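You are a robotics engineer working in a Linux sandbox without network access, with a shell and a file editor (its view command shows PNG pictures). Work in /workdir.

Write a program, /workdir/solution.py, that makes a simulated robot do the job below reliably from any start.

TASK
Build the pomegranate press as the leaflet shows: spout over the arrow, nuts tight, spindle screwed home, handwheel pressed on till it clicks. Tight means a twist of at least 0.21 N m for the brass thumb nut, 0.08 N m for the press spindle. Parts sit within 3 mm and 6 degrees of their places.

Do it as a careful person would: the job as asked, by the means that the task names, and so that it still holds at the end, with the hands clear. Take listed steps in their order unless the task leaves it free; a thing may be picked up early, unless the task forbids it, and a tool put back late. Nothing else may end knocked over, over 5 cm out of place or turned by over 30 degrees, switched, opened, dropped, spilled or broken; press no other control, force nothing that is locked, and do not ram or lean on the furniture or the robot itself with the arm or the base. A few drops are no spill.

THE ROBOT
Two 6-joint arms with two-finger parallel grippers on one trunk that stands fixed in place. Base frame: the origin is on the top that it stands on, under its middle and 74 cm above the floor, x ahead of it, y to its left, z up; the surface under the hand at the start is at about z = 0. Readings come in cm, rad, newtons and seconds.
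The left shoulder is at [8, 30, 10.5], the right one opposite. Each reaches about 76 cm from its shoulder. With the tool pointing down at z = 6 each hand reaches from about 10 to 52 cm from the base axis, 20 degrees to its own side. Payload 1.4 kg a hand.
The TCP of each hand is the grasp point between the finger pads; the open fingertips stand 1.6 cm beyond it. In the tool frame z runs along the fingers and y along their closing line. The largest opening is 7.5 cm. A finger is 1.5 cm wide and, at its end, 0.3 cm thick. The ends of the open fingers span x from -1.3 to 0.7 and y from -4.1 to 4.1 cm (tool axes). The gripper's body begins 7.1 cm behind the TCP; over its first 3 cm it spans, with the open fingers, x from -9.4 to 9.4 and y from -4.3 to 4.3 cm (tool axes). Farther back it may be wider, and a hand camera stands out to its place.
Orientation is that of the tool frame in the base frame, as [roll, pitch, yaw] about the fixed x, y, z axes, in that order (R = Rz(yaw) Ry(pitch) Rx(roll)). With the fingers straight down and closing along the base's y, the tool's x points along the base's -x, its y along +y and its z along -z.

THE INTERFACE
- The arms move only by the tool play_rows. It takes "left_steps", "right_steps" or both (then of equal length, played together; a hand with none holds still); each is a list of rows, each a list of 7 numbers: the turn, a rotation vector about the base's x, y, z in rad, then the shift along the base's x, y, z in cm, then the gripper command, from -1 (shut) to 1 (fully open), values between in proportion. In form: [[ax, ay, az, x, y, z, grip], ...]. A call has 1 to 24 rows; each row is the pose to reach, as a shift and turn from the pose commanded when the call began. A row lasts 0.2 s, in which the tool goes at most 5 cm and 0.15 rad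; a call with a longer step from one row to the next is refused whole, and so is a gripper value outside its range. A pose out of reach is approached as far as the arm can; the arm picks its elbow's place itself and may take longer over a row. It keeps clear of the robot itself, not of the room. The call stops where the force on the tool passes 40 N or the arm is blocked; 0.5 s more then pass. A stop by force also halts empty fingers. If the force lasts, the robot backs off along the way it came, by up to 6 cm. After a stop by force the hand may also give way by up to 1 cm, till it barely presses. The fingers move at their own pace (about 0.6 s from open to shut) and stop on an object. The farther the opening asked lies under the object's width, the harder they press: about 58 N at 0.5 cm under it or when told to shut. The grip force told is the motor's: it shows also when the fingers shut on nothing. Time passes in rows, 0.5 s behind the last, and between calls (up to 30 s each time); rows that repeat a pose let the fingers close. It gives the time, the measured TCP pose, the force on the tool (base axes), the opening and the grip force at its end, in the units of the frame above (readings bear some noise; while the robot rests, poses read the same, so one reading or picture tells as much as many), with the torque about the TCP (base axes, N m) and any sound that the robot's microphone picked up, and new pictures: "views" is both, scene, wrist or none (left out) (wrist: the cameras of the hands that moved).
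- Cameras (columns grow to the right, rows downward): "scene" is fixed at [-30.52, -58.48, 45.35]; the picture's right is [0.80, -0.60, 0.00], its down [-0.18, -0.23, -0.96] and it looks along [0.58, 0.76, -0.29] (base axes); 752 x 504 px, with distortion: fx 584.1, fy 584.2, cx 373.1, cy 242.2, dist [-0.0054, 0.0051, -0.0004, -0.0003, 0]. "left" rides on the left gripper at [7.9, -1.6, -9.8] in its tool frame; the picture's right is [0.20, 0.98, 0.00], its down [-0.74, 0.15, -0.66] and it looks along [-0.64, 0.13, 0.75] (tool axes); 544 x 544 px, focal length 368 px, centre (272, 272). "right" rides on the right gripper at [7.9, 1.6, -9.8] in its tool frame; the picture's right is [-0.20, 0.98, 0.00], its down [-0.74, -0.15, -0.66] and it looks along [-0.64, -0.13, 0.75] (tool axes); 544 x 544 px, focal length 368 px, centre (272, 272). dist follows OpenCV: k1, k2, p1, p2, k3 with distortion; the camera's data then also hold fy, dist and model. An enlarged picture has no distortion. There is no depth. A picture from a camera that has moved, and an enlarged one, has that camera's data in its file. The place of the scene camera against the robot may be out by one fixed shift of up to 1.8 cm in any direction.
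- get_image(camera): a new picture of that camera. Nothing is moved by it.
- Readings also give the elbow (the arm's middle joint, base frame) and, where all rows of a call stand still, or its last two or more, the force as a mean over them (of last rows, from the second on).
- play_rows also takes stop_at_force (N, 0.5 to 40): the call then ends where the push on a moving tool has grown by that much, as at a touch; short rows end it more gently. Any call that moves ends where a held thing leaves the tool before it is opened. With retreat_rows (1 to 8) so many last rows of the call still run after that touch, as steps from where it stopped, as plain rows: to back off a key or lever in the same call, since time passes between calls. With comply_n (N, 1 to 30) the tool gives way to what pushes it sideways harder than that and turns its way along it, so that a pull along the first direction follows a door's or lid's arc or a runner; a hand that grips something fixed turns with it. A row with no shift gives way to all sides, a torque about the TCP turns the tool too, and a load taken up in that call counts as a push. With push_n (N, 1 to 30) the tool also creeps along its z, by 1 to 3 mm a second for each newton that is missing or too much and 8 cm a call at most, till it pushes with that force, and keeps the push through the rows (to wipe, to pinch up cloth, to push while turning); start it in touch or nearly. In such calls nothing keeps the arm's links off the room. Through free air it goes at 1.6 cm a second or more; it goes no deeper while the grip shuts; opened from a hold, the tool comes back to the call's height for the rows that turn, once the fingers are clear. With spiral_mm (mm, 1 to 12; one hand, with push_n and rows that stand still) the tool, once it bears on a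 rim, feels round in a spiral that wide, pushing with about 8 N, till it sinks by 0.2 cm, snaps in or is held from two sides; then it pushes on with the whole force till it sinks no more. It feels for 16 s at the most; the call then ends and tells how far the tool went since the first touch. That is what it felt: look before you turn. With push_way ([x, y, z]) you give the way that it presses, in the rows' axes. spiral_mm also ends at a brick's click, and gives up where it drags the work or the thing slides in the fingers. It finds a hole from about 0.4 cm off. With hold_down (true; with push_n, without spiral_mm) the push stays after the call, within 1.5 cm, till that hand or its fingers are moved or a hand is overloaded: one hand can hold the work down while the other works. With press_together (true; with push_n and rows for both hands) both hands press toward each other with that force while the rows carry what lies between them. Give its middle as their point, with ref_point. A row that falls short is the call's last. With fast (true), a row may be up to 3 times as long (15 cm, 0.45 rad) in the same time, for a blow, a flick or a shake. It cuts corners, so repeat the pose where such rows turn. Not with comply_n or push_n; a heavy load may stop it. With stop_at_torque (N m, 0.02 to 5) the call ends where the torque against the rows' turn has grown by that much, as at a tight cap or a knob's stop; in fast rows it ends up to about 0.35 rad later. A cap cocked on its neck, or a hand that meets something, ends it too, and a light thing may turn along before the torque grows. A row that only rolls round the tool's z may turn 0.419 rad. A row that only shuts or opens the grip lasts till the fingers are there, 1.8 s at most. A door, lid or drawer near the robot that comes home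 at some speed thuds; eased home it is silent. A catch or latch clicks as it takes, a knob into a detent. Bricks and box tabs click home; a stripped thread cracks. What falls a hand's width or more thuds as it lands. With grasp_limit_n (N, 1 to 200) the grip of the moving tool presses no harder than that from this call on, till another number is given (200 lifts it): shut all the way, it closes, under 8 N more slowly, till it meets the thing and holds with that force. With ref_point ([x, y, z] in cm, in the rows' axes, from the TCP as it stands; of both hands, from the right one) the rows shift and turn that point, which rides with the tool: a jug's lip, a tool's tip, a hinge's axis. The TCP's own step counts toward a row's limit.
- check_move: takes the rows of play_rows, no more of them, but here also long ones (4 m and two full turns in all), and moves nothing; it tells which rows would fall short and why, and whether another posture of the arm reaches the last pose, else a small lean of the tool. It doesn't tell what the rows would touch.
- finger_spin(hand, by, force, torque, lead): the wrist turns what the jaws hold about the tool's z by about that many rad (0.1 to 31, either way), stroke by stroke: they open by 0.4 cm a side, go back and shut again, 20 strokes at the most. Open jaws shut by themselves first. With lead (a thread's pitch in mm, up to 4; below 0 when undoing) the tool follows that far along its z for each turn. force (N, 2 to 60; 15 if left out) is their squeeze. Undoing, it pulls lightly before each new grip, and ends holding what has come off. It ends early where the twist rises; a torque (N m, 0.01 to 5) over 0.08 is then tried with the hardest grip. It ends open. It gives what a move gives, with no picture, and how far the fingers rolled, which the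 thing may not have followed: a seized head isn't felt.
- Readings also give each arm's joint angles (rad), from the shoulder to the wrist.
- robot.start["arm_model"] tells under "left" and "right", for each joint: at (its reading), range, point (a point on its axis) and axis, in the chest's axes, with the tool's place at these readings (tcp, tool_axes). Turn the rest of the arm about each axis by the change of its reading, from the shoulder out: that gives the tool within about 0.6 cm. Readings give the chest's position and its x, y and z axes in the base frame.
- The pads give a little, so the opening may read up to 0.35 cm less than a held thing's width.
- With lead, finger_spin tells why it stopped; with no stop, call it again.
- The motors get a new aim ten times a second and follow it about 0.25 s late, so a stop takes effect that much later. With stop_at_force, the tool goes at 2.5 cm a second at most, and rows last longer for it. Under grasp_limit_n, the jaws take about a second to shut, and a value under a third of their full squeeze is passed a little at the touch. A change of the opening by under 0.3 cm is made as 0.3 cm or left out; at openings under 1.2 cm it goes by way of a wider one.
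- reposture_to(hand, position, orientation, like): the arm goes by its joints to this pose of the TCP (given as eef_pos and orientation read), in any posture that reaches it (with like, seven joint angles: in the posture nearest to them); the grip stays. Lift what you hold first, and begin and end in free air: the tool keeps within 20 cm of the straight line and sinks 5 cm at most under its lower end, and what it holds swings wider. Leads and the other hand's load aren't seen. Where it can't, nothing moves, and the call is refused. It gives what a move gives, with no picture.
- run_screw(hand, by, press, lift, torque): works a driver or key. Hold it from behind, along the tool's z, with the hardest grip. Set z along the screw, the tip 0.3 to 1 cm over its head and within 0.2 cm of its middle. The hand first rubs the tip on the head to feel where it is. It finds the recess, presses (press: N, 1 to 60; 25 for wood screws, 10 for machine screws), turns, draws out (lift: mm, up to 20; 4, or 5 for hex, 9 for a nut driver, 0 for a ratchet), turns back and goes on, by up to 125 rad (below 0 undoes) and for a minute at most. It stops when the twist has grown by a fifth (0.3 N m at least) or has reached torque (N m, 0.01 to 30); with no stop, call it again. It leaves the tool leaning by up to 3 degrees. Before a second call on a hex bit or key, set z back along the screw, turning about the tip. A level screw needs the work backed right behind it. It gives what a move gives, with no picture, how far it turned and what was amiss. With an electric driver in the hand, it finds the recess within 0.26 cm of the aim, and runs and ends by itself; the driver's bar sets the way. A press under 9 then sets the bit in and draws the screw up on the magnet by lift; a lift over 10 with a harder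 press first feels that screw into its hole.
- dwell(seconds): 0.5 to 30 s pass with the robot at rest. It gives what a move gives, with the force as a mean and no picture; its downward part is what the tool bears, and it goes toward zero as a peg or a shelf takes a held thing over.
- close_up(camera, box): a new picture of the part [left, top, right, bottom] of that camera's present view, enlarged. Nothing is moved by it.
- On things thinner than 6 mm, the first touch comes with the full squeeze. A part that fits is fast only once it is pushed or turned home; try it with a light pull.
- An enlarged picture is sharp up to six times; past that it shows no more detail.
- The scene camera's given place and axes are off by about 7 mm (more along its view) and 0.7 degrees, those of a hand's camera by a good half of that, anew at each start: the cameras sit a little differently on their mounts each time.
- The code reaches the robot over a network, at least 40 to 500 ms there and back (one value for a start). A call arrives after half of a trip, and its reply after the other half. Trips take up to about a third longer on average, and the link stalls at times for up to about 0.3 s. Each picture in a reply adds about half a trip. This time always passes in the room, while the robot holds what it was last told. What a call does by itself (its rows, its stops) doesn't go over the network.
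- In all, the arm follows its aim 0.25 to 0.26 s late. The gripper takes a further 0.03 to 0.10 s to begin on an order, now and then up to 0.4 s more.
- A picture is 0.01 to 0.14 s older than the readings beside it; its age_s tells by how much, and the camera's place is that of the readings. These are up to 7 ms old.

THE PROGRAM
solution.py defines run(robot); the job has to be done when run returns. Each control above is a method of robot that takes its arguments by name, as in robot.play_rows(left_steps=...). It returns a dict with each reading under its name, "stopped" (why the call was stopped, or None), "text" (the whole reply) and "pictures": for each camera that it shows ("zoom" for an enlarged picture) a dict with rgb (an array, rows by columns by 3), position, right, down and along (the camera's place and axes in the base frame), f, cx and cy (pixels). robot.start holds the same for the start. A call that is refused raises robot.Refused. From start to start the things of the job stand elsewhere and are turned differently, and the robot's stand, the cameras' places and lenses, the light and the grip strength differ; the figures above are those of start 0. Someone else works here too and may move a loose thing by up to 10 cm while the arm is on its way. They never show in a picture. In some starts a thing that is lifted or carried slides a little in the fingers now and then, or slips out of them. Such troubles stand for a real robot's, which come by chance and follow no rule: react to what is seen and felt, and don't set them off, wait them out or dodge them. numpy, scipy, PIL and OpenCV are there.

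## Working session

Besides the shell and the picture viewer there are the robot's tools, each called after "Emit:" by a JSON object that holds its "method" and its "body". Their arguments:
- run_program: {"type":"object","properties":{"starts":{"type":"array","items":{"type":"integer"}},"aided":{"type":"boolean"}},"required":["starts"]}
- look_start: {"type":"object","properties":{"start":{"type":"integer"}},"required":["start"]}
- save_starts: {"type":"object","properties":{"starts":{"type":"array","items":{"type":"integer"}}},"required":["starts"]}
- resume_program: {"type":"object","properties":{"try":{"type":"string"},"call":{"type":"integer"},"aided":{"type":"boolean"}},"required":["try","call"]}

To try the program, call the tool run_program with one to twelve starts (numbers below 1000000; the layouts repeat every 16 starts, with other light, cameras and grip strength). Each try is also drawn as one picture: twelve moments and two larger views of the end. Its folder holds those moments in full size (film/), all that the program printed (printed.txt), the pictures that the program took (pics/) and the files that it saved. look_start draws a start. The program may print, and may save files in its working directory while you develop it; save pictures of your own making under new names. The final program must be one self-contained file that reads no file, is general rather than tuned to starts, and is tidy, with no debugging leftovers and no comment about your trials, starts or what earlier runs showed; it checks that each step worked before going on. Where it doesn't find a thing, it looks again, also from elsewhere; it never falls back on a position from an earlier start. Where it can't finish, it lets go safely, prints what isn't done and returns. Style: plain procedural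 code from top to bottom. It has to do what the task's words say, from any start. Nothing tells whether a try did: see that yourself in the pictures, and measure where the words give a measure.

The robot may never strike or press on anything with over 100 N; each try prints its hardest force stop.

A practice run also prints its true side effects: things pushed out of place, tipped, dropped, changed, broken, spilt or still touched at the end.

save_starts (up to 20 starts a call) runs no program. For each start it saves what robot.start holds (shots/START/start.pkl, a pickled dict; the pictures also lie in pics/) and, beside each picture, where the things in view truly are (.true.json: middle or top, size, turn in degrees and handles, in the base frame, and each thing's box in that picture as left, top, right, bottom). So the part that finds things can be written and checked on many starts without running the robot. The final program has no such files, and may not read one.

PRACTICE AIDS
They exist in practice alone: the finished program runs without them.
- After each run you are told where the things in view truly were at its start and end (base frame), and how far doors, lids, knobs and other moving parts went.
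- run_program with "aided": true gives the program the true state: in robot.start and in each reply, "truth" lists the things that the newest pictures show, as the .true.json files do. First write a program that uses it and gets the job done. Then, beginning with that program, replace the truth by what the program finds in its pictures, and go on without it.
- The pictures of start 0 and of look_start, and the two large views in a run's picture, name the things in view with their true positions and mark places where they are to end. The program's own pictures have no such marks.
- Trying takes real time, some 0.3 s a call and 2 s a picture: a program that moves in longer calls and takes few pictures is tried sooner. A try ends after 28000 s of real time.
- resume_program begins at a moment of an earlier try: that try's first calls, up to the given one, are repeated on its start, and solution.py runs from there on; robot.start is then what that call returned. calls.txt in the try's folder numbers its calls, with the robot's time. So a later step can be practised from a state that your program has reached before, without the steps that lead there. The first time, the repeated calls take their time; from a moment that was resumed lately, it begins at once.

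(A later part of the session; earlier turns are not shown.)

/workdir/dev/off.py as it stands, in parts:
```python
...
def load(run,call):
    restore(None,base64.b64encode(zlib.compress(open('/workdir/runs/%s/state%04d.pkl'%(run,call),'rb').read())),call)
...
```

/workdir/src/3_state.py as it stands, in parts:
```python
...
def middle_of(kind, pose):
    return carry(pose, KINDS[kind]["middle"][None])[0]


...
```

```bash
cd /workdir; cat dev/hooks.py; cat dev/off.py; cat tmp/s12.py; cat tmp/s13.py; ls runs | tail -40; ls shots | head -40
```

```text
import pickle, time, traceback, copy
LOG = []
USUAL = ('taken', 't', 'stopped', 'text', 'pictures', 'truth')
NOTES = []
CANDS = []
def note(*a):
    with np.printoptions(precision=2, suppress=True, linewidth=200):
        NOTES.append('%d: ' % (len(LOG) + OFFSET[0]) + ' '.join(('%.2f' % x if isinstance(x, (float, np.floating)) else str(x)) for x in a))
class Spy:
    def __init__(s, robot): s.r = robot; s.start = robot.start; s.Refused = robot.Refused
    def __getattr__(s, name):
        def f(**kw):
            r = getattr(s.r, name)(**kw)
            LOG.append(dict(name=name, kw=kw, r={k: (v if k != 'pictures' else {a: {c: d for c, d in b.items() if c != 'rgb'} for a, b in v.items()}) for k, v in r.items() if k != 'text' or r.get('stopped') or 'out of reach' in v}))
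            if r.get('stopped'): note('STOP', name, r['stopped'])
            for k in r:
                if k not in USUAL and not k.startswith(('left_', 'right_', 'chest')) and 'allow a turn' not in k: note('SAYS', k, r[k])
            return r
        return f
def hooked(inner):
    def run(robot):
        t0 = time.process_time()
        try: inner(Spy(robot))
        except Exception: print(traceback.format_exc()[-300:]); NOTES.append(traceback.format_exc()); dump('crash')
        print('calls', len(LOG), 'cpu %.0f' % (time.process_time() - t0))
        pickle.dump(dict(log=LOG, offset=OFFSET[0], start={k: (v if k != 'pictures' else {a: {c: d for c, d in b.items() if c != 'rgb'} for a, b in v.items()}) for k, v in robot.start.items()}), open('log.pkl', 'wb'))
        open('notes.txt', 'w').write('\n'.join(NOTES) + '\n')
    return run
SHOW = dict(on=True, dir='.')
def show(shot, name=None):
    note('fits', ' '.join('%s%s:%.2f/%d/%.1f' % ('' if t else '!', k[:5], f['share'], f['count'], f['surprise']) for k, t, f in shot.get('fits', [])))
    if not SHOW['on']: return
    im = cv2.resize(shot['colours'].clip(0, 255).astype(np.uint8)[..., ::-1], None, fx=1.5, fy=1.5, interpolation=cv2.INTER_CUBIC)
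    for k, t, f in shot.get('fits', []):
        for (u, v), g in zip(f['pixels'], f['there']):
            cv2.circle(im, (int(((u + .5) * 1.5 - .5) * 16), int(((v + .5) * 1.5 - .5) * 16)), 14, ((0, 255, 0) if t else (0, 255, 255)) if g > 0.5 else ((255, 160, 0) if t else (255, 0, 255)), -1, cv2.LINE_AA, 4)
    cv2.imwrite('%s/v%04d.jpg' % (SHOW['dir'], len(LOG) + OFFSET[0]), im, [cv2.IMWRITE_JPEG_QUALITY, 88])
NAME={'juice pan':'pan','basket floor':'floor','oak stave':'stave','basket hoop':'hoop','pressing plunger':'plunger','crossbar':'bar','washer':'washer','brass thumb nut':'nut','press spindle':'spindle','handwheel':'wheel','parts board':'block','stave block':'rack','press base':'base'}
def truth(*kinds):
    for e in LOG[::-1]:
        if e['r'].get('truth'):
            note('TRUTH', '; '.join('%s %s y%s t%s'%(NAME.get(t['name'],t['name']),t.get('centre'),t.get('yaw'),t.get('tilt')) for t in e['r'].get('truth') or [] if NAME.get(t['name']) in kinds)); return
def dump(tag=''):
    import os
    name='state%04d.pkl'%(len(LOG)+OFFSET[0]); note('DUMP',name,tag)
    pickle.dump(dict(THINGS=THINGS, ARMS={s:{k:v for k,v in a.items() if k!='views'} for s,a in ARMS.items()}, WORLD={k:v for k,v in WORLD.items() if k!='robot'}, tag=tag), open(name,'wb'))
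OFFSET=[0]
def restore(robot, blob, call):
    import base64, zlib
    d=pickle.loads(zlib.decompress(base64.b64decode(blob))); OFFSET[0]=call
    THINGS[:]=d['THINGS']; ARMS.update(d['ARMS']); WORLD.update(d['WORLD'],robot=robot); WORLD.setdefault('heard','')
    for t in THINGS: t.setdefault('fixed',False); t.setdefault('misses',0)
    for t in things_of('room'):
        t['lost']=True; t['kind']='wall'; b=things_of('base')[0]
        for k,o in (('wall',shift(y=42.3)),('leaflet',shift(-1.2,22.6)),('housing',shift(51.6,12.4))): attach(b,k,o,(0,0,0,0))['fixed']=True
def listing():
    note('THINGS','; '.join('%s%s %.1f %.1f %.1f a%.0f%s'%('LOST ' if t['lost'] else '',t['kind'],*middle_of(t['kind'],pose_of(t)),np.degrees(np.arctan2(t['pose'][1,0],t['pose'][0,0])),' L' if t['pose'][2,2]<0.9 else '') for t in THINGS if t['kind'] not in('stave','washer','wall')), 'pics', sum(e['name']=='get_image' for e in LOG))
def true_near(thing):
    for e in LOG[::-1]:
        if isinstance(e, dict) and e['r'].get('truth'):
            p=middle_of(thing['kind'],pose_of(thing)); ts=[t for t in e['r']['truth'] if NAME.get(t['name'])==thing['kind']]
            if not ts: return ''
            t=min(ts,key=lambda t: norm(p-t['centre'])); return 'T%s y%s t%s'%(t['centre'],t.get('yaw'),t.get('tilt'))
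    return ''
def resume(robot):
    import base64, zlib
    def miss(blob):
        d=pickle.loads(zlib.decompress(base64.b64decode(blob))); s=robot.start
        if 'left_eef_pos' in s: return sum(norm(forward(k,d['ARMS'][k]['joints'])[:3,3]-s[k+'_eef_pos']) for k in SIDES)
        return min(norm((forward(k,d['ARMS'][k]['joints'])@MOUNT[k])[:3,3]+d['ARMS'][k]['origin']-p['position']) for k,p in s['pictures'].items() if k in SIDES)
    blob,call=min(RESUME,key=lambda r:miss(r[0])); restore(robot,blob,call); note('resumed',call,miss(blob)); return call
def vacant(kind, anchor, places): return [p for p in places if not any(t['placed'] and norm(error_of(t, anchor['pose'] @ p)[3:]) < 1 for t in things_of(kind))]
def last_reading(side): r=[e['r'] for e in LOG if 'left_force' in e['r']][-1]; return 'F%s M%s w%s'%(r[side+'_force'],r[side+'_ft_torque'],r[side+'_gripper_width'])
"""offline: load the source, hooks and a saved state"""
import pickle,glob,sys,os,time,numpy as np,base64,zlib
exec(compile(''.join(open(f).read() for f in sorted(glob.glob('/workdir/src/[0-9]*.py')))+open('/workdir/dev/hooks.py').read(),'all','exec'))
np.set_printoptions(precision=2,suppress=True,linewidth=200)
def load(run,call):
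    restore(None,base64.b64encode(zlib.compress(open('/workdir/runs/%s/state%04d.pkl'%(run,call),'rb').read())),call)
class Fake:
    """kinematic stand-in: the arm goes where it is told, pictures confirm everything"""
    Refused=RuntimeError
    def __init__(s): s.T={k:ARMS[k]['command'].copy() for k in SIDES}; s.w={k:ARMS[k]['opening'] for k in SIDES}; s.n=0; s.stop=0
    def reply(s):
        r=dict(stopped=None,text=''); LOG.append(dict(name='play',r={}))
        for k,T in s.T.items():
            r[k+'_eef_pos']=T[:3,3].copy(); r[k+'_orientation']=Rotation.from_matrix(T[:3,:3]).as_euler('xyz'); r[k+'_gripper_width']=s.w[k]; r[k+'_joint angles']=np.zeros(7)
            r[k+'_force']=r[k+'_ft_torque']=np.zeros(3)
        return r
    def play_rows(s,**kw):
        for k in SIDES:
            if k+'_steps' in kw:
                a=kw[k+'_steps'][-1]; s.n+=len(kw[k+'_steps']); T=s.T[k].copy(); T[:3,:3]=Rotation.from_rotvec(a[:3]).as_matrix()@T[:3,:3]; T[:3,3]+=a[3:6]; s.T[k]=T; s.w[k]=max((a[6]+1)*3.75,s.stop)
        return s.reply()
    def reposture_to(s,**kw): return s.reply()
def fake():
    global observe,grip,learn_lead,fit_thing
    F=WORLD['robot']=Fake(); observe=lambda *a,**k: dict(there=True); learn_lead=lambda *a: None; fit_thing=lambda *a: True
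    for a in ARMS.values(): a['lead']=np.zeros((6,2))
    real=grip
    def grip(side,thing,grasp): F.stop=grasp[1]; real(side,thing,grasp)
    real_release=release
    def rel(*a): F.stop=0; real_release(*a)
    globals()['release']=rel
    return F
def shot_at(run,call):
    """lets the next get_image return the picture of that call of a run; gives its camera"""
    from PIL import Image
    d=pickle.load(open(f'/workdir/runs/{run}/log.pkl','rb')); log=d['log']; off=d.get('offset',0)
    files=[f for f in sorted(glob.glob(f'/workdir/runs/{run}/pics/*.png')) if not os.path.basename(f).startswith('000_')]
    shots=[i for i,e in enumerate(log) if e['r'].get('pictures')]; files=dict(zip(shots[::-1],files[::-1]))
    i=call-1-off; r=log[i]['r']; k=list(r['pictures'])[0]
    for e in log[:i][::-1]:
        if 'left_eef_pos' in e['r']: take_readings(e['r']); break
    class R:
        def get_image(s,camera): return dict(pictures={camera:dict(r['pictures'][k],rgb=np.array(Image.open(files[i]).convert('RGB')))})
    WORLD['robot']=R(); OFFSET[0]=call; LOG[:]=[]; SHOW['dir']='/workdir/tmp'
    return k
exec(open('/workdir/dev/off.py').read())
def state(run): return int(sorted(glob.glob(f'/workdir/runs/{run}/state*.pkl'))[0][-8:-4])
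run=sys.argv[1]; load(run,state(run)); F=fake(); NOTES[:]=[]; dump=lambda *a:0; last_reading=lambda s:""
base=things_of('base')[0]; things_of('leaflet')[0]['pose']=base['pose']@shift(float(sys.argv[2]),22.6)
real_set=set_grip
def set_grip(side,o,**k):
    if o==0 and sys._getframe(1).f_code.co_name in('stroke','press_down'): F.stop=2.6
    if o>0: F.stop=0
    return real_set(side,o,**k)
real_stroke=stroke; N=[0]
def stroke(*a):
    real_stroke(*a); N[0]+=1; a[1]['pose']=a[1]['pose']@shift(z=-0.15); return 0.1,True
real_send=send_rows
def send_rows(side,aims,**k):
    if k.get('push_n',0)>15: WORLD['heard']+='snap'
    return real_send(side,aims,**k)
def inspect(thing,*a): thing['lost']=False; return True
real_route=route
def route(side,goal):
    r=real_route(side,goal)
    if r is None:
        ends=np.array([ARMS[side]['joints'],goal]); note('TROUBLE route',ends,tool_at(side,ends)[:,:3,3],clearance(side,ends,ARMS[side]['opening'],load_of(side)),joint_room(ends))
        pickle.dump(dict(THINGS=THINGS,ARMS=ARMS,WORLD={k:v for k,v in WORLD.items() if k!='robot'},goal=goal,side=side),open('/workdir/tmp/route.pkl','wb'))
    return r
t0=time.time(); TRIES=3
try: assemble(base); clear_hands()
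except Exception: print(traceback.format_exc()[-900:])
print('\n'.join(n[:400] for n in NOTES if any(k in n for k in('plan','turning','TROUBLE','draw','care')))); print(time.time()-t0, F.n)
exec(open('/workdir/dev/off.py').read())
def state(run): return int(sorted(glob.glob(f'/workdir/runs/{run}/state*.pkl'))[0][-8:-4])
run='021_start24'; load(run,state(run)); base=things_of('base')[0]; thing=things_of('wheel')[0]; side='left'
for k in('plunger','floor'): things_of(k)[0]['lost']=True
print(thing['pose'][:3,3], true_near(thing))
out = unit(thing["pose"][:3, 3] * [1, 1, 0] - [6, 30 * SIDES[side], 0]); print(norm(thing["pose"][:3, 3] * [1, 1, 0] - [6, 30 * SIDES[side], 0]))
for dh in (-8,0,8):
  heading = turn(2, np.arctan2(out[1], out[0])+dh*DEG)
  for short in (2.0,2.8,3.2):
    for roll in (90,-90):
        P=np.arange(50,72,2); holds=np.array([heading @ shift(-short, 0, 0.6) @ turn(1, -pitch * DEG) @ DOWN @ turn(2, roll * DEG) @ shift(z=-1.5) for pitch in P])
        J=joints_for(side, shift(z=np.array([0, 2.5]))[:, None] @ shift(*thing["pose"][:3, 3]) @ holds)
        print(dh,short,roll,joint_room(J).min(0),clearance(side,np.nan_to_num(J[0]),0.0,None,[thing]))
print(J[0])
import json
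d=json.load(open('/workdir/shots/8/pics/000_scene.true.json')); print(str(d)[:300])
013_start34
014_start32
014_start34
015_start32
015_start34
016_start32
016_start34
017_start32
017_start34
018_start32
019_start32
020_start32
021_start17
021_start19
021_start20
021_start21
021_start22
021_start23
021_start24
021_start25
021_start26
021_start27
021_start28
021_start29
022_start32
023_start32
024_start48
024_start49
024_start50
024_start51
024_start52
024_start53
024_start54
024_start55
024_start57
024_start58
024_start59
024_start61
025_start8
026_start8
0
1
10
11
12
13
14
15
2
3
4
5
6
7
8
9
```

View /workdir/shots/8/pics/000_scene.png

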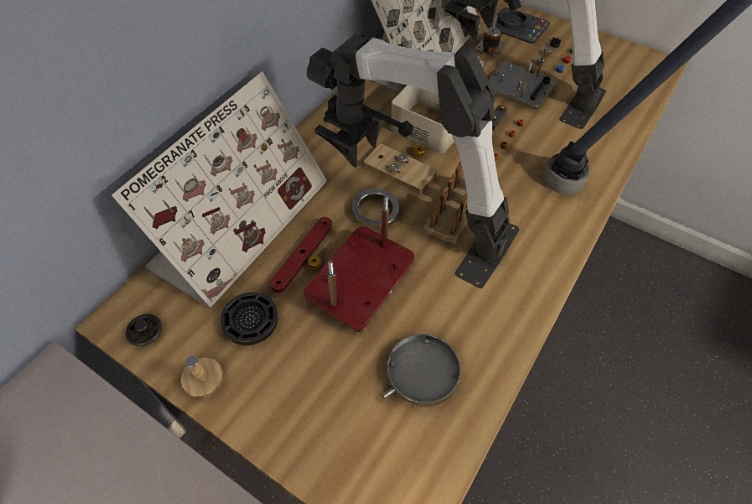

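```bash
cd /workdir; python - <<'E'
import json,numpy as np
for s in range(16):
    d=json.load(open(f'shots/{s}/pics/000_scene.true.json'))
    things=d if isinstance(d,list) else d.get('things',d)
    o=[]
    for t in things:
        n=t['name']
        if n in('press base','handwheel','press spindle','brass thumb nut') or 'leaflet' in n:
            c=t.get('centre') or t.get('top'); o.append('%s(%.0f,%.0f%s)'%(n.split()[-1][:5],c[0],c[1],' y%s'%t.get('yaw') if n=='press base' else ''))
    print(s,' '.join(o))
E
grep -E "THINGS" runs/024_start55/notes.txt runs/024_start53/notes.txt | cut -c1-600
```

```text
0 nut(14,4) nut(47,5)
1 nut(17,16)
2 nut(48,-17)
3 nut(31,-12)
4 nut(59,1)
5 nut(46,23) nut(18,-11)
6 nut(42,6) nut(45,12)
7 nut(18,-5) nut(52,-11)
8 nut(36,55) nut(34,12) spind(52,19)
9 nut(40,5)
10 nut(13,-14)
11 nut(48,9)
12 nut(16,6)
13 nut(43,-4)
14 nut(52,2)
15 nut(47,15)
runs/024_start55/notes.txt:49: THINGS base 29.0 27.7 10.0 a-91; leaflet 61.0 28.1 13.7 a-90; housing 40.9 -24.0 4.8 a-91; rack 24.7 4.9 1.0 a87; bar 43.4 29.0 0.8 a81; pan 13.3 51.1 1.1 a60; floor 40.5 49.7 0.8 a-1; hoop 37.6 7.7 1.1 a0; block 43.4 -9.1 1.3 a-6; plunger 38.3 62.1 4.2 a0; wheel 54.5 56.5 1.1 a0; nut 50.5 -11.9 2.3 a0; nut 16.3 -5.5 0.6 a0; spindle 63.5 0.4 1.1 a-148 L pics 22
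runs/024_start53/notes.txt:100: THINGS base 31.7 27.6 9.9 a-91; leaflet 63.6 27.1 13.9 a-91; housing 43.4 -23.9 5.0 a-91; rack 19.7 0.6 1.0 a99; bar 43.8 26.3 0.8 a96; pan 29.2 48.4 1.0 a-91; floor 45.5 47.4 0.7 a2; hoop 43.0 5.8 1.1 a0; block 49.0 -7.1 1.4 a8; plunger 43.6 61.8 4.2 a0; wheel 45.4 47.7 1.1 a0; nut 47.6 21.9 0.7 a0; nut 18.9 -11.2 0.6 a0; spindle 28.6 -7.2 1.2 a164 L pics 45
```

```bash
cd /workdir; cat dev/e12.py; cut -c1-260 runs/026_start8/notes.txt | head -24; grep -E "STOP|TROUBLE|plan stave" runs/024_start61/notes.txt | cut -c1-260 | head -24
```

```text
def run(robot):
    begin(robot); side='left'; out=[]
    def go(q,n=12,**k):
        return play(side,np.linspace(ARMS[side]['joints'],q,n)[1:],**k)
    go([-0.0,-0.1,1.2,0.8,np.pi/2,0],14)
    # probes of the self guard
    rng=np.random.default_rng(1); P=[]
    go([0.6,-0.6,1.9,1.4,np.pi/2,0],14)
    while len(P)<260:
        a=rng.uniform(-1.3,0.3); r=rng.uniform(6,15); z=rng.uniform(1.5,11)
        tool=pointing(6+r*np.cos(a),30+r*np.sin(a),z,0,0)@turn(0,rng.normal(0,0.3))@turn(1,rng.normal(0,0.3))@turn(2,rng.uniform(-2.2,2.2)-a)
        q=inverse(side,tool); up=shift(2*np.cos(a),2*np.sin(a),12)@tool
        if joint_room(q)<0.05 or joint_room(inverse(side,up))<0.05: continue
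        g=clearance(side,q,7.5)[0]
        if not -1<g<2.99: continue
        c=ARMS[side]['command']
        rows=[[*untwist(t@inv(c))[:3].tolist(),*(t-c)[:3,3].tolist(),1] for t in (up,tool)]
        try: txt=robot.check_move(left_steps=rows)['text']
        except Exception as e: txt='EXC '+str(e)
        P.append((q,g,txt))
    pickle.dump(P,open('guard.pkl','wb'))
    go([-0.0,-0.3,1.0,0.3,np.pi/2,0],14); go([-1.15,0.3,0.6,-0.6,np.pi/2,0],20)
    post=np.arctan2(14.3,18.6)
    for pitch in (0.8,0.9,1.0,1.1,1.2,1.3):
        go([-post-0.55,pitch,0.55,-0.9,np.pi/2,0],10)
        for d in np.arange(0.42,-0.05,-0.02):
            q=np.array([-post-d,pitch,0.55,-0.9,np.pi/2,0]); r=go(q,2)
            said=[k for k in r if 'leant' in k]
            out.append((pitch,d,ARMS[side]['joints'].copy(),r['left_force'],said))
            note('probe',pitch,d,(ARMS[side]['joints']-q)/DEG,r['left_force'],said,r['stopped'])
            if abs(ARMS[side]['joints'][0]-q[0])>1.3*DEG or r['stopped']: break
        go([-post-0.55,pitch,0.55,-0.9,np.pi/2,0],6)
    pickle.dump(out,open('elbow.pkl','wb'))
3: SAYS every row is in reach 
4: SAYS left hand would fall short row 2 (row 2: the arm would meet the robot's body; short by 2.3 cm and 0.0 rad; no clear posture reaches the last pose from here; it does with the tool turned by [-0.157, 0.209, 0.017] rad about the base axes)
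5: SAYS left hand would fall short row 2 (row 2: the arm would meet the robot's body; short by 2.4 cm and 0.0 rad; no clear posture reaches the last pose from here; it does with the tool turned by [0.244, 0.052, 0.087] rad about the base axes)
6: SAYS left hand would fall short row 2 (row 2: the arm would meet the robot's body; short by 5.3 cm and 0.0 rad; no clear posture reaches the last pose from here; it does with the tool turned by [0.454, 0.244, -0.087] rad about the base axes)
7: SAYS left hand would fall short row 2 (row 2: the arm would meet the robot's body; short by 5.3 cm and 0.0 rad; no clear posture reaches the last pose from here)
8: SAYS left hand would fall short row 2 (row 2: the arm would meet the robot's body; short by 4.8 cm and 0.0 rad; no clear posture reaches the last pose from here)
9: SAYS every row is in reach 
10: SAYS every row is in reach 
11: SAYS left hand would fall short row 2 (row 2: the arm would meet the robot's body; short by 4.2 cm and 0.0 rad; no clear posture reaches the last pose from here; it does with the tool turned by [-0.227, 0.07, -0.105] rad about the base axes)
12: SAYS every row is in reach 
13: SAYS left hand would fall short row 2 (row 2: the arm would meet the robot's body; short by 6.0 cm and 0.0 rad; no clear posture reaches the last pose from here; it does with the tool turned by [-0.122, 0.227, -0.017] rad about the base axes)
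14: SAYS every row is in reach 
15: SAYS left hand would fall short row 2 (row 2: the arm would meet the robot's body; short by 6.5 cm and 0.0 rad; no clear posture reaches the last pose from here; it does with the tool turned by [-0.506, -0.122, -0.052] rad about the base axes)
16: SAYS left hand would fall short row 2 (row 2: the arm would meet the robot's body; short by 5.8 cm and 0.0 rad; no clear posture reaches the last pose from here; it does with the tool turned by [-0.122, 0.209, -0.087] rad about the base axes)
17: SAYS left hand would fall short row 2 (row 2: the arm would meet the robot's body; short by 6.1 cm and 0.0 rad; no clear posture reaches the last pose from here)
18: SAYS left hand would fall short row 2 (row 2: the arm would meet the robot's body; short by 3.8 cm and 0.0 rad; no clear posture reaches the last pose from here; it does with the tool turned by [0.14, 0.506, -0.052] rad about the base axes)
19: SAYS every row is in reach 
20: SAYS every row is in reach 
21: SAYS left hand would fall short row 2 (row 2: the arm would meet the robot's body; short by 6.0 cm and 0.0 rad; no clear posture reaches the last pose from here; it does with the tool turned by [0.209, 0.419, -0.244] rad about the base axes)
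22: SAYS every row is in reach 
23: SAYS every row is in reach 
24: SAYS every row is in reach 
25: SAYS left hand would fall short row 2 (row 2: the arm would meet the robot's body; short by 5.1 cm and 0.0 rad; no clear posture reaches the last pose from here)
26: SAYS every row is in reach 
118: plan stave 0 4.03 2.07 grasp [ 0.41 -0.41  1.53 -0.   -0.5   7.14] False
145: plan stave 0 4.03 0.58 grasp [ 0.41 -0.41  1.53 -0.   -0.5   7.14] False
169: plan stave 0 1.69 0.54 grasp [ 0.   -0.35  0.   -0.36  0.    7.2 ] False
199: plan stave 0 1.91 0.58 grasp [ 0.   -0.52  0.   -0.42  0.    7.13] False
239: plan stave 0 1.89 0.71 grasp [ 0.   -0.52  0.   -0.42  0.    7.13] False
274: plan stave 0 3.62 0.93 grasp [ 0.   -0.17  0.   -0.25  0.    7.57] False
302: plan stave 0 5.83 4.86 grasp [ 0.   -0.35  0.   -0.36  0.    7.2 ] False
309: TROUBLE the arm was stopped on its way T[13.4, 23.3, 4.3] y-96.0 t0 
309: plan stave 0 5.91 4.78 grasp [ 0.   -0.35  0.   -0.36  0.    7.2 ] False
316: TROUBLE the arm was stopped on its way T[13.4, 23.3, 4.3] y-96.0 t0 
316: plan stave 0 5.96 4.79 grasp [ 0.   -0.35  0.   -0.36  0.    7.2 ] False
323: TROUBLE the arm was stopped on its way T[13.4, 23.3, 4.3] y-96.0 t0 
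323: plan stave 0 5.95 4.78 grasp [ 0.   -0.35  0.   -0.36  0.    7.2 ] False
330: TROUBLE the arm was stopped on its way T[13.4, 23.3, 4.3] y-96.0 t0 
```

```bash
cd /workdir; cat tmp/st1.py; cat tmp/st2.py; for r in 51 55 57 58; do echo == $r; grep -E "STOP|TROUBLE" runs/024_start$r/notes.txt | grep -v "twist\|torque" | cut -c1-170 | head -12; done
```

```text
import re,sys,glob
for d in sorted(glob.glob('runs/%s_start*'%sys.argv[1])):
    kind=None; out=[]
    for l in open(d+'/notes.txt'):
        m=re.match(r'(\d+): (.*)',l)
        if not m: continue
        n,t=m.groups()
        if t.startswith('plan '):
            p=t.split(); kind=p[1]; g=re.search(r'grasp \[(.*?)\]',t).group(1).split()
            cur=[d[-2:],n,kind,'LR'[int(p[2])],'pitch%4.0f'%(-float(g[1])*57.3),'' if t.endswith('False') else 'STOP']; out.append(cur); last=''
        elif kind and t.startswith('line up'): last=re.search(r'T\[.*?\]',t); last=last.group(0) if last else ''
        elif kind and t.startswith(('sink','spiral','feel')):
            e=re.findall(r'\[(.*?)\]',t)[1].split()
            cur.append('%s%s %s(%s)'%('| ' if last else '',last,t[:2],e[2])); last=''
        elif kind and t.startswith('TROUBLE'): cur.append('!!')
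    for c in out:
        if c[2] in sys.argv[2:]: print(' '.join(c)[:230])
import re,glob,collections,sys
M=collections.defaultdict(list)
for d in sorted(glob.glob('runs/02[14]_start*')):
    last={}
    for l in open(d+'/notes.txt'):
        if 'THINGS' in l: break
        m=re.match(r'(\d+): detect (full \w+|\w+) ([\d.]+)',l)
        if m: last[m.group(2)]=float(m.group(3))
    for k,v in last.items(): M[k].append((v,d[-2:]))
for k,v in M.items(): print(k,' '.join('%.2f(%s)'%x for x in sorted(v)[:9]),'med',sorted(v)[len(v)//2][0])
== 51
551: TROUBLE the nut is not where it was T[28.4, -4.3, 1.0] y-116.0 t0 
1047: TROUBLE the wheel sits badly in the hand  
1048: TROUBLE there is no room to put the wheel down  
1049: TROUBLE there is no room to put the wheel down  
1050: TROUBLE there is no room to put the wheel down  
== 55
91: STOP play_rows stopped in row 5 (left hand): the held thing left the tool; the commanded pose is now the measured one
91: TROUBLE the arm was stopped on its way T[45.4, 50.1, 0.9] y91.0 t0 
95: TROUBLE the floor has slipped out of the fingers T[45.4, 50.1, 0.9] y91.0 t0 
604: STOP play_rows stopped in row 5 (left hand): the held thing left the tool; the commanded pose is now the measured one
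604: TROUBLE the arm was stopped on its way T[23.0, -1.6, 3.0] y-168.0 t86 
607: TROUBLE the nut has slipped out of the fingers T[23.0, -1.6, 3.0] y-168.0 t86 
645: STOP play_rows stopped in row 2 (left hand): it sank and bears again, or is held from two sides; the commanded pose is now the measured one
654: TROUBLE the nut is not where it was T[1.2, 46.8, 1.3] y-62.0 t90 
1029: TROUBLE the spindle is not where it was  
1056: TROUBLE the fingers have not got the spindle  
1074: TROUBLE the fingers have not got the spindle  
1092: TROUBLE the fingers have not got the spindle  
== 57
649: STOP play_rows stopped in row 2 (right hand): it sank and bears again, or is held from two sides; the commanded pose is now the measured one
655: TROUBLE the washer does not sit in its place T[30.0, 20.5, 0.2] y-48.0 t180 
655: TROUBLE the hand cannot get at the washer T[30.0, 20.5, 0.2] y-48.0 t180 
655: TROUBLE the hand cannot get at the washer T[30.0, 20.5, 0.2] y-48.0 t180 
655: TROUBLE the hand cannot get at the washer T[30.0, 20.5, 0.2] y-48.0 t180 
== 58
548: STOP play_rows stopped in row 5 (left hand): the held thing left the tool; the commanded pose is now the measured one
548: TROUBLE the arm was stopped on its way T[44.8, 10.5, 0.8] y-66.0 t0 
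552: TROUBLE the bar has slipped out of the fingers T[44.8, 10.5, 0.8] y-66.0 t0 
677: STOP play_rows stopped in row 2 (right hand): it sank and bears again, or is held from two sides; the commanded pose is now the measured one
701: TROUBLE a straight move is out of reach T[29.4, 17.5, 22.2] y-52.0 t2 
701: TROUBLE a straight move is out of reach T[29.4, 17.5, 22.2] y-52.0 t2 
701: TROUBLE a straight move is out of reach T[29.4, 17.5, 22.2] y-52.0 t2 
701: TROUBLE a straight move is out of reach T[29.4, 17.5, 22.2] y-52.0 t2 
```

```bash
cd /workdir; python - <<'E'
import pickle,re,collections
P=pickle.load(open('runs/026_start8/guard.pkl','rb'))
c=collections.Counter(re.sub(r'\[.*?\]|\d+\.\d+','#',t)[:330] for q,g,t in P)
for k,v in c.most_common(14): print(v,k)
E
python tmp/st1.py 024 washer nut | cut -c1-150 | head -50
```

```text
114 every row is in reach
106 left hand would fall short: row 2 (row 2: the arm would meet the robot's body; short by # cm and # rad; no clear posture reaches the last pose from here; it does with the tool turned by # rad about the base axes)
33 left hand would fall short: row 2 (row 2: the arm would meet the robot's body; short by # cm and # rad; no clear posture reaches the last pose from here)
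7 left hand would fall short: row 2 (row 2: the arm would meet the robot's body; short by # cm and # rad; another posture of the arm reaches the last pose)
48 518 washer L pitch  20  | T[30.0, 37.3, 19.8] si(-0.03)  si(-0.08)  si(0.02)
48 556 washer L pitch  20  | T[30.1, 18.8, 19.8] si(0.07)  si(-0.27)  si(0.01)
48 589 nut L pitch  30  | T[30.1, 37.2, 20.9] si(-0.02)  si(0.05)  si(0.)
48 838 nut L pitch  30  | T[30.0, 37.2, 18.9] si(-0.19)  si(0.04)  si(-0.04)
49 504 washer L pitch  20  | T[29.9, 37.1, 19.8] si(-0.05)  si(-0.21)  si(0.)
49 536 washer L pitch  20  | T[30.0, 18.8, 20.1] si(-0.04)  si(-0.29)  si(-0.01)
49 566 nut L pitch  30  | T[30.0, 37.1, 20.9] si(0.02)  si(-0.03)  si(0.)
49 714 nut L pitch  20  | T[29.8, 18.8, 21.0] si(-0.06)  si(-0.06)  si(-0.02)
50 557 washer R pitch  40  | T[30.0, 17.3, 19.9] si(0.94)  sp(0.13)  si(0.06)  si(0.01)
50 591 washer R pitch  30  | T[30.0, -1.2, 19.9] si(-0.05)  si(-0.14)  si(0.)
50 622 nut L pitch -40  | T[30.0, 17.3, 21.0] si(-0.11)  si(-0.11)  si(0.02)
50 812 nut R pitch -30  | T[30.1, -1.2, 21.0] si(-0.11)  si(0.01)  si(-0.02)
51 485 washer L pitch  20  | T[30.0, 37.3, 20.2] si(-0.04)  si(-0.25)  si(-0.06)
51 514 washer L pitch  20  | T[30.0, 18.8, 20.0] si(-0.05)  si(-0.24)  si(0.02)
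51 548 nut L pitch  20  !!
51 558 nut L pitch -40  | T[30.0, 37.2, 21.1] si(-0.29)  si(-0.)
51 732 nut L pitch  30  | T[30.0, 37.2, 18.9] si(-0.03)  si(-0.04)  si(-0.02)
52 516 washer L pitch  30  | T[29.9, 37.1, 20.1] si(-0.1)  si(0.)  si(-0.03)
52 546 washer L pitch  30  | T[30.0, 18.7, 20.0] si(-0.04)  si(-0.17)  si(-0.07)
52 584 nut L pitch  30  | T[59.1, 1.3, 1.0] si(0.63)  sp(-0.05)  si(-0.01)
52 748 nut R pitch  40 STOP | T[34.0, 6.1, 1.9] si(-0.05)
52 796 nut L pitch  30  | T[30.0, 18.8, 21.0] si(-0.03)  si(0.03)  si(0.01)
54 360 nut L pitch  10 STOP | T[41.6, 5.6, 1.0] si(0.)
54 487 washer L pitch  20  | T[30.1, 37.2, 19.9] si(-0.)  si(0.03)  si(0.01)
54 516 washer L pitch  20  | T[30.0, 18.8, 19.9] si(0.05)  si(-0.15)  si(-0.06)
54 552 nut L pitch  30  | T[41.6, 5.6, 1.0] si(-0.01)  si(0.2)  si(0.03)
54 716 nut L pitch -40  !!
54 726 nut L pitch  30  | T[30.0, 18.8, 21.0] si(-0.19)  si(0.04)  si(-0.)
55 510 washer L pitch  20  | T[29.9, 37.3, 19.9] si(-0.15)  si(-0.1)  si(-0.01)
55 544 washer L pitch  30  | T[30.0, 18.6, 19.9] si(0.33)  sp(-0.03)  si(-0.05)
55 587 nut L pitch  30  !! !!
55 613 nut L pitch -40  | T[30.0, 37.5, 21.3] si(0.61)  sp(-0.87)  si(0.23) !!
55 676 nut L pitch -90 STOP | T[14.3, 51.8, 2.0] si(0.14)
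55 699 nut L pitch  50  | T[30.0, 37.2, 20.9] si(-0.04)  si(-0.02)  si(0.01)
55 855 nut L pitch  40  | T[30.0, 37.2, 18.9] si(0.07)  si(0.01)  si(0.)
57 596 washer R pitch  40  | T[30.0, 17.5, 19.8] si(0.85)  sp(1.31) | T[30.2, 17.5, 19.7] si(0.95)  sp(0.15)  si(0.14)  si(0.74) !! !! !! !!
58 612 washer R pitch  40  | T[30.1, 17.1, 19.8] si(-0.32)  si(-0.03)  si(-0.02)
58 651 washer R pitch  30  | T[30.1, -1.2, 19.9] si(0.77)  sp(-0.21)  si(0.22)
58 682 nut R pitch  40  !! !! !! !!
59 474 washer L pitch  20  | T[30.0, 37.3, 20.0] si(-0.02)  si(-0.2)  si(-0.01)
59 502 washer L pitch  20  | T[30.0, 18.8, 20.0] si(-0.04)  si(-0.21)  si(-0.12)
59 533 nut L pitch  30  | T[48.4, 9.4, 1.0] si(-0.06)  si(0.08)  si(0.01)
59 765 nut L pitch  20  | T[30.0, 18.8, 21.0] si(-0.12)  si(-0.04)  si(0.03)
```

```bash
cd /workdir; cat > tmp/s14.py <<'E'
exec(open('/workdir/dev/off.py').read())
seen={}
for d in sorted(glob.glob('/workdir/runs/0[12]*_start*'))[::-1]:
    s=int(d.split('start')[1]); fs=sorted(glob.glob(d+'/state*.pkl'))
    if not fs or s%16 in seen: continue
    st=pickle.load(open(fs[0],'rb'))
    if st['tag']!='survey': continue
    seen[s%16]=(os.path.basename(d),st)
for l in sorted(seen):
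    d,st=seen[l]; b=[t for t in st['THINGS'] if t['kind']=='base'][0]
    print(l,d,'base %.0f %.0f'%tuple(b['pose'][:2,3]),' '.join('%s(%.0f,%.0f)%.0f'%(t['kind'][:5],*middle_of(t['kind'],t['pose'])[:2],min(norm(middle_of(t['kind'],t['pose'])[:2]-[6,30*s]) for s in (1,-1))) for t in st['THINGS'] if t['kind'] in('wheel','spindle','nut','block','plunger','bar','hoop') and not t['lost'] and min(norm(middle_of(t['kind'],t['pose'])[:2]-[6,30*s]) for s in (1,-1))>48))
E
python tmp/s14.py
```

```text
0 024_start48 base 30 29 wheel(51,65)57 spind(59,-2)60
1 024_start49 base 29 28 wheel(56,61)59 spind(55,-0)57
2 024_start50 base 30 8 wheel(59,39)54
3 024_start51 base 29 28 plung(45,62)50 wheel(59,59)61 nut(52,-2)54
4 024_start52 base 31 27 wheel(62,55)62 nut(59,-1)61 spind(56,-6)56
5 024_start53 base 32 28 block(49,-7)49 plung(44,62)49
6 024_start54 base 30 28 wheel(58,62)61 spind(62,-6)61
7 024_start55 base 29 28 wheel(55,57)55 nut(51,-12)48 spind(63,0)65
8 021_start24 base 28 53 plung(41,87)67 wheel(58,86)76 spind(54,18)50
9 024_start57 base 30 8 wheel(58,42)53
10 024_start58 base 30 7 wheel(62,36)56
11 024_start59 base 29 28 wheel(58,57)59 spind(55,4)56
12 021_start28 base 31 29 wheel(54,62)58 spind(67,-0)67
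13 024_start61 base 28 28 plung(42,63)48 wheel(54,60)57 spind(51,-7)50
```

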